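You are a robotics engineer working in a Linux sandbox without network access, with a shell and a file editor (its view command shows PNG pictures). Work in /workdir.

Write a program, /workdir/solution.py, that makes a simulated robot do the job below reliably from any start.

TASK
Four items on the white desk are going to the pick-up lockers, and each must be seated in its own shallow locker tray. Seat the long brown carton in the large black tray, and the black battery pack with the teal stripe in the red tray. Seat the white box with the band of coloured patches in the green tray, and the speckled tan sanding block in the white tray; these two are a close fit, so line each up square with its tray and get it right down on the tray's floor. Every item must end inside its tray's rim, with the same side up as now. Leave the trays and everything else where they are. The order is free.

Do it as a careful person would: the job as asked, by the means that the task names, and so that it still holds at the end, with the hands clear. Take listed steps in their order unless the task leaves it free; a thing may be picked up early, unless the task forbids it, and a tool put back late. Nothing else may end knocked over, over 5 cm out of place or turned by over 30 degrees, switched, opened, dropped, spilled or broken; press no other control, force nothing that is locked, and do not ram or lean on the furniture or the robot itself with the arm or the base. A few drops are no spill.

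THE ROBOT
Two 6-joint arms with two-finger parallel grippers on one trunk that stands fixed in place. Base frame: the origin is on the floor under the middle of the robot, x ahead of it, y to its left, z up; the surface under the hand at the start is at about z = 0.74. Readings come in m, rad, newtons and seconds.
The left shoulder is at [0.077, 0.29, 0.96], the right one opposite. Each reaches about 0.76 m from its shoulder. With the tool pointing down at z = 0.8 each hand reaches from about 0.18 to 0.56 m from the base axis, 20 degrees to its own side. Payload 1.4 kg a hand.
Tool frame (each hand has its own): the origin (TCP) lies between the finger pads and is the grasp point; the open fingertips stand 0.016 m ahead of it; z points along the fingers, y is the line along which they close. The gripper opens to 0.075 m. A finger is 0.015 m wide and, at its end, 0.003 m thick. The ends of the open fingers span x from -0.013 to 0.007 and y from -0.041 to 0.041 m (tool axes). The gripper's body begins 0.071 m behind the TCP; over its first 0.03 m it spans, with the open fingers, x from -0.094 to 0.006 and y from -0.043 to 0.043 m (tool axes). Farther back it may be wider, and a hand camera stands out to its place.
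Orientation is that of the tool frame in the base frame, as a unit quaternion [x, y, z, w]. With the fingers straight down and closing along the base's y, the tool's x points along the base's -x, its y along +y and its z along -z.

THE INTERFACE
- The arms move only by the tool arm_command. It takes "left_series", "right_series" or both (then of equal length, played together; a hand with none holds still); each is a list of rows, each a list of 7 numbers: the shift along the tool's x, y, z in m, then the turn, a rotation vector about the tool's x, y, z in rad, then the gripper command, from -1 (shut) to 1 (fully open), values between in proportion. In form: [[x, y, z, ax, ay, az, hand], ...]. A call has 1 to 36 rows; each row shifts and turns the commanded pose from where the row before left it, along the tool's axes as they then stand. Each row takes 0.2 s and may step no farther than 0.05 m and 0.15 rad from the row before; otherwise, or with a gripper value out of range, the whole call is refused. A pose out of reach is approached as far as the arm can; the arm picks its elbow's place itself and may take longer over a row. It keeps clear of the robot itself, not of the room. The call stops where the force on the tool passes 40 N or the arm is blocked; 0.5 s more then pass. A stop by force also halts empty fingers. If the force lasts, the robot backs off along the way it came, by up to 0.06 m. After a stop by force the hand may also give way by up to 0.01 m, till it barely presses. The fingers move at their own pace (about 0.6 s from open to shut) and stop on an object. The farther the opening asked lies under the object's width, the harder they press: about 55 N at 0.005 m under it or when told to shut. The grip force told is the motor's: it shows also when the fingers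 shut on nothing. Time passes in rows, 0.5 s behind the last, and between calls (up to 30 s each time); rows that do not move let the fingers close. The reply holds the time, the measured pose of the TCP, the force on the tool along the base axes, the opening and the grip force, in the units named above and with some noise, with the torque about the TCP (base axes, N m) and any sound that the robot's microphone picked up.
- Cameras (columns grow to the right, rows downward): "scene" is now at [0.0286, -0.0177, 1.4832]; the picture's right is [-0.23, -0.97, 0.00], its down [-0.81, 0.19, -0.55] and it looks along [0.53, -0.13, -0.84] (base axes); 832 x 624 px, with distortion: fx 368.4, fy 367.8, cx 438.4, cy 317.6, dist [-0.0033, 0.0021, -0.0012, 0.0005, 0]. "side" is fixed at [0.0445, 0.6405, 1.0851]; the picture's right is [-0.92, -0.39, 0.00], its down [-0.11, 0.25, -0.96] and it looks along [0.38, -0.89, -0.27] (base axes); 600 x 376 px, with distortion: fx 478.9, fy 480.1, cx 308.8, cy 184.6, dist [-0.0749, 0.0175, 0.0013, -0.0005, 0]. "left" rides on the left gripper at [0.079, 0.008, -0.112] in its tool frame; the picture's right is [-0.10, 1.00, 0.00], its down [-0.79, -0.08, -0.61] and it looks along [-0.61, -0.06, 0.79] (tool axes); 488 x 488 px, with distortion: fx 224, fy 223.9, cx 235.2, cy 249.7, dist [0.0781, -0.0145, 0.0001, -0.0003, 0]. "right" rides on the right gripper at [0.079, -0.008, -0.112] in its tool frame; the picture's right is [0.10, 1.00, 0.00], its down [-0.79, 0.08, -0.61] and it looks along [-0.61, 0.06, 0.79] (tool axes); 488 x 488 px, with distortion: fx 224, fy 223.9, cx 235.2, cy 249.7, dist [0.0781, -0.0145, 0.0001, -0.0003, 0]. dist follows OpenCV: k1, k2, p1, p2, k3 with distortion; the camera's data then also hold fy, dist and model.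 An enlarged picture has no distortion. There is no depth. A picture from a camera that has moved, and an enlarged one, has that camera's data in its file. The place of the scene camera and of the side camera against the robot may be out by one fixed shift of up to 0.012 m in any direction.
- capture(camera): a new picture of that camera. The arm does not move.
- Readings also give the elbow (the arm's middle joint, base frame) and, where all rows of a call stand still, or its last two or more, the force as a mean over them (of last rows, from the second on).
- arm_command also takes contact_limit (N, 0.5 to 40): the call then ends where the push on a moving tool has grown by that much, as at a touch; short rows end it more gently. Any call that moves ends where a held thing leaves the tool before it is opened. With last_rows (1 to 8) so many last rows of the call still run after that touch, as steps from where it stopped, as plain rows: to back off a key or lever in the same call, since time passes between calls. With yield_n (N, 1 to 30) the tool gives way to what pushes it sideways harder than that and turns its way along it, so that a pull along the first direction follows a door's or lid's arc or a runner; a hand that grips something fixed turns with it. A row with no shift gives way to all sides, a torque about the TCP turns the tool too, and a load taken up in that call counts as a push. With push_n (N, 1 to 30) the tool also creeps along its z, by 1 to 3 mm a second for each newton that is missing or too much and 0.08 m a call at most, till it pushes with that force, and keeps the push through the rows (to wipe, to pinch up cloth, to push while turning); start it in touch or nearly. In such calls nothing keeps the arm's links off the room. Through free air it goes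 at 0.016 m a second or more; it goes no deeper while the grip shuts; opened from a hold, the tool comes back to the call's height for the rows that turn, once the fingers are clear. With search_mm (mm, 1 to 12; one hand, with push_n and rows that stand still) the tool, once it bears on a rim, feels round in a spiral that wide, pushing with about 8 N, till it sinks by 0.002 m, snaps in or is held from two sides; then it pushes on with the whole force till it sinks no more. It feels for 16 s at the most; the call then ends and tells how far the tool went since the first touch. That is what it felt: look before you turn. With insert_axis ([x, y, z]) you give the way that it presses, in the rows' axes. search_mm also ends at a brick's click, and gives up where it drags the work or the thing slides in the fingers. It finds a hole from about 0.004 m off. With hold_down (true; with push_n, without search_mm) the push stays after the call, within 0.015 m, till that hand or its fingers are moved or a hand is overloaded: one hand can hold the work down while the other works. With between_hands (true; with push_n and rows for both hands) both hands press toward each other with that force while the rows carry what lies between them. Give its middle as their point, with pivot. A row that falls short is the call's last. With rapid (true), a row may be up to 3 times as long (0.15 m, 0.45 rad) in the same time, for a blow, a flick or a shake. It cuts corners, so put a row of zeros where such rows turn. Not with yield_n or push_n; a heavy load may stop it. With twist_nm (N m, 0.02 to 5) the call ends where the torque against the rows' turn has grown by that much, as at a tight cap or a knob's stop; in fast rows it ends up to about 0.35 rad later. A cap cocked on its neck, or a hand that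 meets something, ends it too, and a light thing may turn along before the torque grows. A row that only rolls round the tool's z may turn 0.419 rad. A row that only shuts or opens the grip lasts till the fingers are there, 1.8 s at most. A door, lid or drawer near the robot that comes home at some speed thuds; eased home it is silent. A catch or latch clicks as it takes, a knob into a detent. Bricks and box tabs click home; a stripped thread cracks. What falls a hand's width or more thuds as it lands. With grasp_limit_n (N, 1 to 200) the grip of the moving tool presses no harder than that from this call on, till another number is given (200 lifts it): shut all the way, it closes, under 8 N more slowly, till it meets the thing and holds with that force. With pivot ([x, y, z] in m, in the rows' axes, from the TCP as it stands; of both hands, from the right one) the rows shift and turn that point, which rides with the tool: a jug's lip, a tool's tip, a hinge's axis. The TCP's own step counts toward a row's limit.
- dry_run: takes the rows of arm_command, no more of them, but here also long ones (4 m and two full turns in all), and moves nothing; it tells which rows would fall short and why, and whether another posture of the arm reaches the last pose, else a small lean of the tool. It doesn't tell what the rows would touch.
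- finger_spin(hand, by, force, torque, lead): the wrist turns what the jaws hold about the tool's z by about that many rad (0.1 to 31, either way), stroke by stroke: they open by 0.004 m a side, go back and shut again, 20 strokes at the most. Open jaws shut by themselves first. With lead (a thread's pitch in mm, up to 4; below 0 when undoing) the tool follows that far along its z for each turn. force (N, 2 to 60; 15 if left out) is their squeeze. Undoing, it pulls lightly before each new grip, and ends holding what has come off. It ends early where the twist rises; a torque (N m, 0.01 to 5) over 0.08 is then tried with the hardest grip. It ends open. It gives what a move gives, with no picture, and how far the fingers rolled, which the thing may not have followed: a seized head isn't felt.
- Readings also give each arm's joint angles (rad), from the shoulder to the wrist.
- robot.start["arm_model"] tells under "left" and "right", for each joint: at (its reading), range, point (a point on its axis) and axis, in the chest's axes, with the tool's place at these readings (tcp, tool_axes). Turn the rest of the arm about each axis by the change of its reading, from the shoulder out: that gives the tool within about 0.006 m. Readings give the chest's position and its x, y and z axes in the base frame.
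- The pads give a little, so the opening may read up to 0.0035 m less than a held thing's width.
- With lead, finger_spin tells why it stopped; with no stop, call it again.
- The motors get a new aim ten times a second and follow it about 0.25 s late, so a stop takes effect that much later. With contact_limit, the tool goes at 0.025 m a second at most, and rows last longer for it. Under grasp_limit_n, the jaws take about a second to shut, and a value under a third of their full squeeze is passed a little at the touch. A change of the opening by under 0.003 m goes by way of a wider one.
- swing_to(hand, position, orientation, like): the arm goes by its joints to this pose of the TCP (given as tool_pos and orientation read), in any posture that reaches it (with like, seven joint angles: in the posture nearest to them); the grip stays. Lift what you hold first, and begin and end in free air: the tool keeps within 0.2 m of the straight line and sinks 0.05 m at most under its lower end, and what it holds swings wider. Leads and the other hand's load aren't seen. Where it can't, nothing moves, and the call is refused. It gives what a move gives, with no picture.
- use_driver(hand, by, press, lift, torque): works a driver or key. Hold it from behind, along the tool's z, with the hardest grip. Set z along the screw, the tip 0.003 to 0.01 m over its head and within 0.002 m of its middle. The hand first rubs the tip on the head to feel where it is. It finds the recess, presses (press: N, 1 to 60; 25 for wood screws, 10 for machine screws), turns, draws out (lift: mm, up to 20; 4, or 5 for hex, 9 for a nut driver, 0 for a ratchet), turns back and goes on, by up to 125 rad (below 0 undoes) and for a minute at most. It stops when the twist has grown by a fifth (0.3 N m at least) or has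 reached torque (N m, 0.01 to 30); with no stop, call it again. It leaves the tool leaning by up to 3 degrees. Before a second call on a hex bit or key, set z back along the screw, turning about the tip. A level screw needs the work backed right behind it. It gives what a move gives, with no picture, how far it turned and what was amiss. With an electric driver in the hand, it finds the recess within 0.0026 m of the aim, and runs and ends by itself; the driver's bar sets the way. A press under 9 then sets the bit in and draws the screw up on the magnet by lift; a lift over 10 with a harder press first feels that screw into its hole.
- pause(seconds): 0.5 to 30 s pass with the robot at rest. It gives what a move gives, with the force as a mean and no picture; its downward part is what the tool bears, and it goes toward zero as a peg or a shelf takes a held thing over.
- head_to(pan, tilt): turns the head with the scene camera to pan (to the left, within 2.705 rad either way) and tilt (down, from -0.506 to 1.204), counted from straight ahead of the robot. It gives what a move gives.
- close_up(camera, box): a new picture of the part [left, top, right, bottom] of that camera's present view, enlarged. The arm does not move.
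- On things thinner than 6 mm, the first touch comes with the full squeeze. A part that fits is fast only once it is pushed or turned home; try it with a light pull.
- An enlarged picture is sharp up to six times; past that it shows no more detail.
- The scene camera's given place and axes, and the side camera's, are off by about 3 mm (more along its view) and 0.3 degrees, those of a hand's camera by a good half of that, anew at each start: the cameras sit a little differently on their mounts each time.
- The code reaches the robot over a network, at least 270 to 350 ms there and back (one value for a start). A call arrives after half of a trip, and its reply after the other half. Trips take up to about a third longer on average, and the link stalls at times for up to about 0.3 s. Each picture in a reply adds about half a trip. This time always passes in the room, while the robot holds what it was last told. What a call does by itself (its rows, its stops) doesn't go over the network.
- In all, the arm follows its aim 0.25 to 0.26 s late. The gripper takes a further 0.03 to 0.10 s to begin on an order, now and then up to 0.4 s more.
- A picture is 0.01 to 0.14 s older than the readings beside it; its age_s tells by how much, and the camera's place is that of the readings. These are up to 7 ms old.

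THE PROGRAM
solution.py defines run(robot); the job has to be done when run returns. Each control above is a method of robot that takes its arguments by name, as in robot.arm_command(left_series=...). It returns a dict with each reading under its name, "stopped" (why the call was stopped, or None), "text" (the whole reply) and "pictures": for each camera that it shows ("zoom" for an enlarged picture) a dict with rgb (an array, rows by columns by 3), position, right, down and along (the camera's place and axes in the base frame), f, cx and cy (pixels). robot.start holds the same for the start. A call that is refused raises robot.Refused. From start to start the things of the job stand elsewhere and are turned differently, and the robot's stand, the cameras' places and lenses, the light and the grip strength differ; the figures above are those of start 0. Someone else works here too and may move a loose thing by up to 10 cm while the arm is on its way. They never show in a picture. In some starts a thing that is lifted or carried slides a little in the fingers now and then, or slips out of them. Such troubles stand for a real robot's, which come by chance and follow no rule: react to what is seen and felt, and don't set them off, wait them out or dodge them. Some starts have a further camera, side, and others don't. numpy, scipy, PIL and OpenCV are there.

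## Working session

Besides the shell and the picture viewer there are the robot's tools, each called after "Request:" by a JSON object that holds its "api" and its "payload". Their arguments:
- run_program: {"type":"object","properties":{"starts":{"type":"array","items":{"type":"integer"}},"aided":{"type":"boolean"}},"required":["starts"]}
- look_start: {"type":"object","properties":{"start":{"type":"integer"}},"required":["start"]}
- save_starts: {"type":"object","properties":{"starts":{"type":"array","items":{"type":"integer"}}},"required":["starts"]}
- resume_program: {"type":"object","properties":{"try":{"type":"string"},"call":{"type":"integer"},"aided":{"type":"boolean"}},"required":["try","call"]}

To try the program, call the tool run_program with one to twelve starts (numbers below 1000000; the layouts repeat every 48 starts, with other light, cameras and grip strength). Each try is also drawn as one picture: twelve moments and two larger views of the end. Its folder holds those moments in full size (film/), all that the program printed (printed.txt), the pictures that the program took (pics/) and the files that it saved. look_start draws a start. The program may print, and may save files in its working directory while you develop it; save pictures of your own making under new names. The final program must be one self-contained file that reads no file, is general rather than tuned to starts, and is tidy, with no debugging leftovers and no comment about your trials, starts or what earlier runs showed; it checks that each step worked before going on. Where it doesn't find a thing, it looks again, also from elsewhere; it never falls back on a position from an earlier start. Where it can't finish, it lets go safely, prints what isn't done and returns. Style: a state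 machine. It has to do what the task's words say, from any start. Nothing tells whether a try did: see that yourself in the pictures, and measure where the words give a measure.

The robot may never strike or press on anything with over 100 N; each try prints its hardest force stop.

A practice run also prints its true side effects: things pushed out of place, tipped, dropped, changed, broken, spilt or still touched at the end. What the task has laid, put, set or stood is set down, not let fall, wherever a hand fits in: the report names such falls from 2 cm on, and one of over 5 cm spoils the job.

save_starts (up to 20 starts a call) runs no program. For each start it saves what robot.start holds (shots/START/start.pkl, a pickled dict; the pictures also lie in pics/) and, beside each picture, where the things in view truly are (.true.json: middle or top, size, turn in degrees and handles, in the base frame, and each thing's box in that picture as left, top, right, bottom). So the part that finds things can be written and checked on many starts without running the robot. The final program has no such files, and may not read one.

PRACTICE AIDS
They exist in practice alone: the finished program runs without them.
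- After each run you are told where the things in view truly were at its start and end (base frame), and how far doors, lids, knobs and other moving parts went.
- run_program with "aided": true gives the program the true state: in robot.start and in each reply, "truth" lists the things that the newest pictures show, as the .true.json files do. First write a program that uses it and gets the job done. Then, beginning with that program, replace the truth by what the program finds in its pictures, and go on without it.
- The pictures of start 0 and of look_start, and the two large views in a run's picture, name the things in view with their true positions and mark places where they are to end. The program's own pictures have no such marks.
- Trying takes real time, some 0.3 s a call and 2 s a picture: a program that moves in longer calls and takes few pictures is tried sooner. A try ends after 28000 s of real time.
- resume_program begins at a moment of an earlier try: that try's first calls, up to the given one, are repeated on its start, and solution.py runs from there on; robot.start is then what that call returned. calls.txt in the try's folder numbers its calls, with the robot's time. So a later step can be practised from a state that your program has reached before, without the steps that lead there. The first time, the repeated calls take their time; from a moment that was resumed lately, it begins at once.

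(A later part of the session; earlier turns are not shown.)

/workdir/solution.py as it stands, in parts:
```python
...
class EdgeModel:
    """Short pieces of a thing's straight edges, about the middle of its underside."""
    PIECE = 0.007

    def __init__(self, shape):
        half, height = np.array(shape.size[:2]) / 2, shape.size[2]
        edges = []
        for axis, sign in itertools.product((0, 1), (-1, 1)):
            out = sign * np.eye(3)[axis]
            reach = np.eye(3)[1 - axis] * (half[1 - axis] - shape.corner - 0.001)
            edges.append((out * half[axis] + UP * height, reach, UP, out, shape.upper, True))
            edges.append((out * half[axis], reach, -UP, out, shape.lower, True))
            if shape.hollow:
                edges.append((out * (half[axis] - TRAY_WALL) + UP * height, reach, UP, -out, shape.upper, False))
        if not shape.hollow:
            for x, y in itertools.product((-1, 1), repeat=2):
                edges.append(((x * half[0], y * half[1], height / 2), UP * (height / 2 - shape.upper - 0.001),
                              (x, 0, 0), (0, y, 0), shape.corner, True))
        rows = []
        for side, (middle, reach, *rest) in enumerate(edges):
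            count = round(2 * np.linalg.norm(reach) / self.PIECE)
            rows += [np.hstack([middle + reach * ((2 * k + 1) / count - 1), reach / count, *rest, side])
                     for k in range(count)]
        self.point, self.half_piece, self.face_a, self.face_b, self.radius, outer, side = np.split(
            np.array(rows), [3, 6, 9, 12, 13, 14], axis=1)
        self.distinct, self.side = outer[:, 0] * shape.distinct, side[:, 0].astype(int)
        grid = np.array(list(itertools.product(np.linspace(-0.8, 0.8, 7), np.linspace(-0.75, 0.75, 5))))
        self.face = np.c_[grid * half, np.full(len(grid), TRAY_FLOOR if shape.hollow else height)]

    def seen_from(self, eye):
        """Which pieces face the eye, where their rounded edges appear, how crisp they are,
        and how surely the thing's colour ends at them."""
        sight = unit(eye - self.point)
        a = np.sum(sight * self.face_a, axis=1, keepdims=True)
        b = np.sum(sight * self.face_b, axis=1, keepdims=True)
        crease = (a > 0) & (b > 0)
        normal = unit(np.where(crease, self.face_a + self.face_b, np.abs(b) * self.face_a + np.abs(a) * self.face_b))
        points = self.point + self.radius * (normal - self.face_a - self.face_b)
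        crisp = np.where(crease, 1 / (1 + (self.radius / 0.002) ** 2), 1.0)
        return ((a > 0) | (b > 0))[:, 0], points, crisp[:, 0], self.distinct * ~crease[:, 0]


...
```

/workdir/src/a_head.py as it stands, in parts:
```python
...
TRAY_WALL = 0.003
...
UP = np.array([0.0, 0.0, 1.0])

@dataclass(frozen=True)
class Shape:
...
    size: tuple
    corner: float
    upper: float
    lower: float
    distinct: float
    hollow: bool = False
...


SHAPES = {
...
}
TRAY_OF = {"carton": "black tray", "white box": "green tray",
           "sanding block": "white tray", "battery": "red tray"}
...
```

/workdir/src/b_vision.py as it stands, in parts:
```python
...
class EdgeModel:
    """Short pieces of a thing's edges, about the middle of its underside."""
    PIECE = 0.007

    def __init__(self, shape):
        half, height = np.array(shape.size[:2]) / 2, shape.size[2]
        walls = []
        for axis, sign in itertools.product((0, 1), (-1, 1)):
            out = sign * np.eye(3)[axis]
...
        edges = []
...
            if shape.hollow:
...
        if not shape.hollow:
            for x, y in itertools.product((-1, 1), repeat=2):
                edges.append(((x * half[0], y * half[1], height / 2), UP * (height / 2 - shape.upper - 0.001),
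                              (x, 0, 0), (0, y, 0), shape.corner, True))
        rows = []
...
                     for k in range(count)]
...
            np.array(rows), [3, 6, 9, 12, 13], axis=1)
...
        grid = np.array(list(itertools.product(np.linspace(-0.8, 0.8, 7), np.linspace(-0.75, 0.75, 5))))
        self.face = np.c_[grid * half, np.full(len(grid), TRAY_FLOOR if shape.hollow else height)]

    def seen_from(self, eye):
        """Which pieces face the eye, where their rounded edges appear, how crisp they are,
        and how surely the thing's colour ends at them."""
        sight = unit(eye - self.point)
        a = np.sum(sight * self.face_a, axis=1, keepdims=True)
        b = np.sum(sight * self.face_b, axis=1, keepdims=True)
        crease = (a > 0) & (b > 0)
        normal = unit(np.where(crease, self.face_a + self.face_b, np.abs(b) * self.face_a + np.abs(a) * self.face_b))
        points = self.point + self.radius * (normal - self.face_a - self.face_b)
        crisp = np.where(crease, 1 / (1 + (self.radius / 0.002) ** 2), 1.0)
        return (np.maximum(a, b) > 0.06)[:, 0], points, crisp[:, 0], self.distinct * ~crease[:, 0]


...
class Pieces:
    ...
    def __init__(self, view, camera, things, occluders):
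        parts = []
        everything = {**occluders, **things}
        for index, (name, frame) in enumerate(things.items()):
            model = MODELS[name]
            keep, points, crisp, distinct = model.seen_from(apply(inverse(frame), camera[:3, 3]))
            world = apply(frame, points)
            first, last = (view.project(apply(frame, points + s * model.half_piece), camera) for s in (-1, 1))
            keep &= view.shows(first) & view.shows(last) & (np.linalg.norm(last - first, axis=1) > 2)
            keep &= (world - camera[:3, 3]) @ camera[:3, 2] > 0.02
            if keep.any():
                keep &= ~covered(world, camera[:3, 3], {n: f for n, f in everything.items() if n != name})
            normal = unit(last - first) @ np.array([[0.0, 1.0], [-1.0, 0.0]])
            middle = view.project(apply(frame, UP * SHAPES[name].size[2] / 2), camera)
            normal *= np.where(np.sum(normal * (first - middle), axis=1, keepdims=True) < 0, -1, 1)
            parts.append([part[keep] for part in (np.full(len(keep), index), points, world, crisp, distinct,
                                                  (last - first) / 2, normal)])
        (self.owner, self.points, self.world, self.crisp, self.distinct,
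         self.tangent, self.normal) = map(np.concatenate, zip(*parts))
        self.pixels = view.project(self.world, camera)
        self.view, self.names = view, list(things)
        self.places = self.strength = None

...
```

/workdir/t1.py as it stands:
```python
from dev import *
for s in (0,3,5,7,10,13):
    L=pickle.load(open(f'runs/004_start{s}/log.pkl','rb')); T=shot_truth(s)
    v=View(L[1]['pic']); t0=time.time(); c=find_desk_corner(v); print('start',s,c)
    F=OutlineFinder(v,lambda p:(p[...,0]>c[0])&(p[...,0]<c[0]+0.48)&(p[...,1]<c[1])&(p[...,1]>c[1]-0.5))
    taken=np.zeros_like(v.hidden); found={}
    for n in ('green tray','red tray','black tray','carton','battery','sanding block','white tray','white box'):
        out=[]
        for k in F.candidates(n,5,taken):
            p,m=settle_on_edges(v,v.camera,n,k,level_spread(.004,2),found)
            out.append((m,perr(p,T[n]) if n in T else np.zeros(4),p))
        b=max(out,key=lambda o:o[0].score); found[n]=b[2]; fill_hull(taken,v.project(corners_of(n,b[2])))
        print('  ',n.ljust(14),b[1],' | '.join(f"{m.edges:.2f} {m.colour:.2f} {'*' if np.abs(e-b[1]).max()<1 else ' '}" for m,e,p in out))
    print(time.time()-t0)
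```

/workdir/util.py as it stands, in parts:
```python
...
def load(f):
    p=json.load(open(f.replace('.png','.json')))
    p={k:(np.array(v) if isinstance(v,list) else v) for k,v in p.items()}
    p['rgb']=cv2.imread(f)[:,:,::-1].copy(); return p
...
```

```bash
cd /workdir && python - <<'EOF'
s=open('src/a_head.py').read()
a=s.index('@dataclass(frozen=True)'); b=s.index('TRAY_OF =')
s=s[:a]+'''@dataclass(frozen=True)
class Shape:
    """Length, width and height of a thing, the radii of its upright, upper and lower edges, how far its
    colour tells it from its surroundings (0 to 1), and the heights of lines that run round its sides."""
    size: tuple
    corner: float
    upper: float
    lower: float
    distinct: float
    hollow: bool = False
    lines: tuple = ()


SHAPES = {
    "carton": Shape((0.160, 0.058, 0.052), 0.0007, 0.0007, 0.0005, 0.4),
    "battery": Shape((0.080, 0.056, 0.050), 0.006, 0.0055, 0.0055, 0.15, lines=(0.0345, 0.0435)),
    "white box": Shape((0.100, 0.060, 0.045), 0.0012, 0.0012, 0.0012, 0.0),
    "sanding block": Shape((0.110, 0.062, 0.030), 0.0025, 0.0025, 0.0025, 0.2),
    "black tray": Shape((0.200, 0.110, 0.020), 0.008, 0.0014, 0.005, 0.5, True),
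    "red tray": Shape((0.120, 0.080, 0.016), 0.008, 0.0014, 0.005, 0.5, True),
    "green tray": Shape((0.120, 0.080, 0.016), 0.008, 0.0014, 0.005, 0.5, True),
    "white tray": Shape((0.120, 0.080, 0.016), 0.008, 0.0007, 0.0035, 0.0, True),
}
'''+s[b:]
open('src/a_head.py','w').write(s)
s=open('src/b_vision.py').read()
a=s.index('        edges = []\n        for axis, sign'); b=s.index('        rows = []\n        for side')
s=s[:a]+'''        walls = []
        for axis, sign in itertools.product((0, 1), (-1, 1)):
            out = sign * np.eye(3)[axis]
            walls.append((out * half[axis], np.eye(3)[1 - axis] * (half[1 - axis] - shape.corner - 0.001), out))
        if shape.corner > 0.005:
            for angle in np.radians(np.arange(22.5, 360, 45)):
                out = np.array([np.cos(angle), np.sin(angle), 0])
                centre = np.sign(out) * np.r_[half - shape.corner, 0]
                walls.append((centre + out * shape.corner * 0.98, np.cross(UP, out) * shape.corner * 0.35, out))
        edges = []
        for foot, reach, out in walls:
            edges.append((foot + UP * height, reach, UP, out, shape.upper, True))
            edges.append((foot, reach, -UP, out, shape.lower, True))
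            edges += [(foot + UP * z, reach, out, out, 0.0, False) for z in shape.lines]
            if shape.hollow:
                edges.append((foot - out * TRAY_WALL + UP * height, reach, UP, -out, shape.upper, False))
        if not shape.hollow:
            for x, y in itertools.product((-1, 1), repeat=2):
                edges.append(((x * half[0], y * half[1], height / 2), UP * (height / 2 - shape.upper - 0.001),
                              (x, 0, 0), (0, y, 0), shape.corner, True))
'''+s[b:]
s=s.replace('''        for side, (middle, reach, *rest) in enumerate(edges):
            count = round(2 * np.linalg.norm(reach) / self.PIECE)
            rows += [np.hstack([middle + reach * ((2 * k + 1) / count - 1), reach / count, *rest, side])
                     for k in range(count)]
        self.point, self.half_piece, self.face_a, self.face_b, self.radius, outer, side = np.split(
            np.array(rows), [3, 6, 9, 12, 13, 14], axis=1)
        self.distinct, self.side = outer[:, 0] * shape.distinct, side[:, 0].astype(int)
''','''        for middle, reach, *rest in edges:
            count = max(1, round(2 * np.linalg.norm(reach) / self.PIECE))
            rows += [np.hstack([middle + reach * ((2 * k + 1) / count - 1), reach / count, *rest])
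                     for k in range(count)]
        self.point, self.half_piece, self.face_a, self.face_b, self.radius, outer = np.split(
            np.array(rows), [3, 6, 9, 12, 13], axis=1)
        self.distinct = outer[:, 0] * shape.distinct
''')
s=s.replace('''crisp, distinct,
                                                  model.side, (last - first) / 2, normal)])''','''crisp, distinct,
                                                  (last - first) / 2, normal)])''')
s=s.replace('''self.distinct,
         self.side, self.tangent, self.normal)''','''self.distinct,
         self.tangent, self.normal)''')
s=s.replace("Short pieces of a thing's straight edges","Short pieces of a thing's edges")
s=s.replace("((a > 0) | (b > 0))[:, 0]","(np.maximum(a, b) > 0.06)[:, 0]")
open('src/b_vision.py','w').write(s)
EOF
python c1.py 2>&1 | cut -c1-200 | grep -v "carton\|white box"; python t1.py | cut -c1-100 | grep "black\|battery\|start"
```

```text
('battery', 'bottom', 'faces') 201 found 0.94 [-0.73 -0.49 -0.18]
('battery', 'side', 'away') 152 found 0.98 [-0.21  0.02  0.18]
('battery', 'side', 'faces') 857 found 0.97 [-0.23 -0.01  0.28]
('battery', 'top', 'away') 168 found 0.99 [-0.48 -0.17  0.02]
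('battery', 'top', 'faces') 318 found 0.69 [-0.77  0.58  1.53]
('black tray', 'bottom', 'faces') 155 found 0.84 [-0.53 -0.16  0.25]
('black tray', 'inner', 'away') 19 found 0.95 [1.62 1.89 1.92]
('black tray', 'inner', 'faces') 223 found 0.97 [-0.34  0.01  0.25]
('black tray', 'side', 'faces') 49 found 0.96 [-1.64 -0.2   0.12]
('black tray', 'top', 'away') 20 found 1.00 [-0.82 -0.65 -0.24]
('black tray', 'top', 'faces') 228 found 0.85 [-1.87  0.26  0.94]
('green tray', 'bottom', 'faces') 72 found 0.99 [-0.88 -0.65 -0.42]
('green tray', 'inner', 'away') 744 found 0.97 [-0.24  0.28  1.23]
('green tray', 'inner', 'faces') 531 found 1.00 [-0.07  0.23  0.52]
('green tray', 'side', 'away') 5 found 1.00 [-1.3  -1.09 -1.07]
('green tray', 'side', 'faces') 346 found 1.00 [-0.91 -0.75 -0.3 ]
('green tray', 'top', 'away') 752 found 0.99 [-0.47 -0.08  0.22]
('green tray', 'top', 'faces') 523 found 1.00 [-0.48  0.05  0.9 ]
('red tray', 'bottom', 'faces') 199 found 0.96 [-0.79 -0.39 -0.01]
('red tray', 'inner', 'away') 247 found 0.98 [0.29 1.3  1.88]
('red tray', 'inner', 'faces') 333 found 0.99 [-0.14  0.31  0.61]
('red tray', 'side', 'away') 4 found 1.00 [-1.49 -1.37 -1.25]
('red tray', 'side', 'faces') 63 found 1.00 [-0.73 -0.16  0.09]
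('red tray', 'top', 'away') 262 found 0.98 [-0.69 -0.34  0.  ]
('red tray', 'top', 'faces') 320 found 0.96 [-1.22  0.1   0.83]
('sanding block', 'bottom', 'faces') 344 found 0.87 [-0.94 -0.22  0.17]
('sanding block', 'side', 'away') 99 found 0.99 [-0.41 -0.01  0.38]
('sanding block', 'side', 'faces') 97 found 0.97 [-0.24  0.22  0.6 ]
('sanding block', 'top', 'away') 377 found 0.98 [-0.48 -0.1   0.09]
('sanding block', 'top', 'faces') 483 found 0.99 [-0.47 -0.15  0.31]
('white tray', 'bottom', 'away') 6 found 1.00 [-1.88 -1.46 -1.  ]
('white tray', 'bottom', 'faces') 233 found 0.99 [-0.17  0.    0.2 ]
('white tray', 'inner', 'away') 656 found 0.97 [-0.16  0.1   0.4 ]
('white tray', 'inner', 'faces') 277 found 0.96 [-0.18  0.04  0.42]
('white tray', 'top', 'away') 654 found 0.97 [-0.3   0.06  0.27]
('white tray', 'top', 'faces') 256 found 0.99 [-0.35 -0.16  0.05]
('battery', 0) [[-2.5, 3.0, 5.5, 16.0, 21.5, 34.0, 44.0, 52.0], [-2.5, 3.0, 5.0, 16.0, 19.0, 21.5, 34.0, 41.5, 43.5, 51.0], [2.0, 16.5, 22.5, 32.0, 35.0, 42.0, 44.0, 48.0, 52.0]]
('sanding block', 0) [[-1.5, 5.0, 9.0, 22.0, 30.5], [-1.5, 1.5, 5.0, 7.5, 22.5, 30.5]]
('battery', 1) [[0.0, 4.0, 34.5, 42.0, 43.5, 46.0, 49.5, 51.5], [-2.5, -1.5, 4.5, 34.0, 43.5]]
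start 0 [0.238 0.15 ]
   black tray     [-6.7 -5.1  0.  -0.2] 0.42 1.00 * | 0.28 0.86   | 0.37 1.00   | 0.27 0.90   | 0.41
   battery        [-5.1 -2.5  0.  -0.3] 0.79 1.00 * | 0.78 1.00 * | 0.79 1.00 * | 0.40 0.53   | 0.21
start 3 [0.286 0.25 ]
   black tray     [-7.4 -2.6  0.  -0.5] 0.54 1.00 * | 0.37 0.86   | 0.31 0.78   | 0.54 1.00 * | 0.28
   battery        [-5.9 -3.4 -0.  -0.5] 0.71 0.99 * | 0.71 0.99 * | 0.70 1.00 * | 0.52 0.71   | 0.23
start 5 [0.332 0.15 ]
   black tray     [-6.4 -1.1 -0.  -0.2] 0.52 1.00 * | 0.40 1.00   | 0.31 0.82   | 0.22 0.76   | 0.28
   battery        [-7.6 -1.8 -0.   0. ] 0.74 1.00 * | 0.75 1.00 * | 0.74 1.00 * | 0.39 0.78   | 0.43
start 7 [0.306 0.154]
   black tray     [14.5 -1.3  0.  -0.8] 0.54 1.00 * | 0.45 1.00   | 0.34 0.71   | 0.30 0.71   | 0.28
   battery        [16.7 -0.5  0.  -0.4] 0.74 1.00 * | 0.74 1.00 * | 0.75 1.00 * | 0.28 1.00   | 0.28
start 10 [0.29  0.158]
   black tray     [-7.9  0.1  0.  -0.2] 0.44 1.00   | 0.45 1.00 * | 0.35 0.86   | 0.21 0.75   | 0.30
   battery        [4.8 6.1 0.  0.4] 0.77 0.97 * | 0.77 0.97 * | 0.77 0.97 * | 0.32 0.92   | 0.50 0.8
start 13 [0.246 0.196]
   black tray     [-0.5 -5.9  0.   0. ] 0.46 1.00 * | 0.46 1.00 * | 0.30 1.00   | 0.15 0.74   | 0.25
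   battery        [-1.4 -6.1 -0.   0.3] 0.73 1.00 * | 0.37 0.72   | 0.72 1.00 * | 0.72 1.00 * | 0.38
```

```bash
cd /workdir && python - <<'EOF'
import pickle
d=pickle.load(open('shots/7/start.pkl','rb'))
m=d['arm_model']['right']; print(type(m), list(m) if isinstance(m,dict) else len(m))
print(str(m)[:1300]); print(d['chest position'],d['chest axes']); print([k for k in d])
EOF
cat runs/005_start3/calls.txt | head -5; tail -3 runs/005_start3/out.txt | cut -c1-900
```

```text
<class 'dict'> ['at', 'range', 'point', 'axis', 'slides', 'tcp', 'tool_axes']
{'at': [0.28257, 0.42656, 0.0, 1.43239, 1.28212, 1.56434, 0.281], 'range': [[-2.58309, 3.01942], [-1.53589, 2.05949], [0.0, 0.0], [0.03491, 3.05433], [-1.53589, 1.53589], [0.03491, 3.10669], [-2.05949, 2.05949]], 'point': [[0.06, -0.3, -0.0409], [0.0792, -0.2944, 0.0], [0.0792, -0.2944, 0.0], [0.1841, -0.2639, 0.2403], [0.426, -0.1937, 0.2283], [0.464, -0.1827, 0.1543], [0.426, -0.1935, 0.119]], 'axis': [[0.0, 0.0, 1.0], [-0.2789, 0.9603, 0.0], [0.0, 0.0, 0.0], [-0.2789, 0.9603, 0.0], [-0.2789, 0.9603, 0.0], [-0.9603, -0.2789, -0.0005], [-0.0013, 0.0064, -1.0]], 'slides': [False, False, False, False, False, False, False], 'tcp': [0.3819, -0.1927, -0.012], 'tool_axes': [[-1.0, -0.0017, 0.0013], [-0.0017, 1.0, 0.0064], [-0.0013, 0.0064, -1.0]]}
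[0.0, -0.0002, 0.9601] [[1.0, -0.0002, 0.0], [0.0002, 1.0, 0.0], [0.0, 0.0, 1.0]]
['stopped', 'text', 't', 'left_tool_pos', 'left_orientation', 'left_wrist_force', 'left_ft_torque', 'left_grip_width', 'left_grip_force', 'left_joint angles', 'left_elbow', 'right_tool_pos', 'right_orientation', 'right_wrist_force', 'right_ft_torque', 'right_grip_width', 'right_grip_force', 'right_joint angles', 'right_elbow', 'chest position', 'chest axes', 'head pan, tilt', 'pictures', 'arm_model']
1 3.1 s arm_command
2 5.3 s arm_command
3 8.6 s arm_command
4 10.8 s arm_command
5 12.3 s head_to
[('stopped', None), ('t', 89.5), ('left hand out of reach, approached as far as the arm can', 'row 4 (row 4: joint 4 at its end (1 is at the shoulder); short by 0.03 m and 0.0 rad)'), ("left joints allow a turn about the tool's z of", [0.175, -1.571]), ('head pan, tilt', [0.002, 1.021]), ('stops so far', 1), ('pictures', {})]
back 91.4 mm [-100.3   -0.9  -16.2] dq [ -7.95 -19.22  32.95 -16.08   0.26  -7.61] [1.0, 1.4, -0.9] 
[('stopped', None), ('t', 91.4), ("left joints allow a turn about the tool's z of", [2.793, -1.396]), ('head pan, tilt', [0.002, 1.021]), ('stops so far', 1), ('pictures', {})]
```

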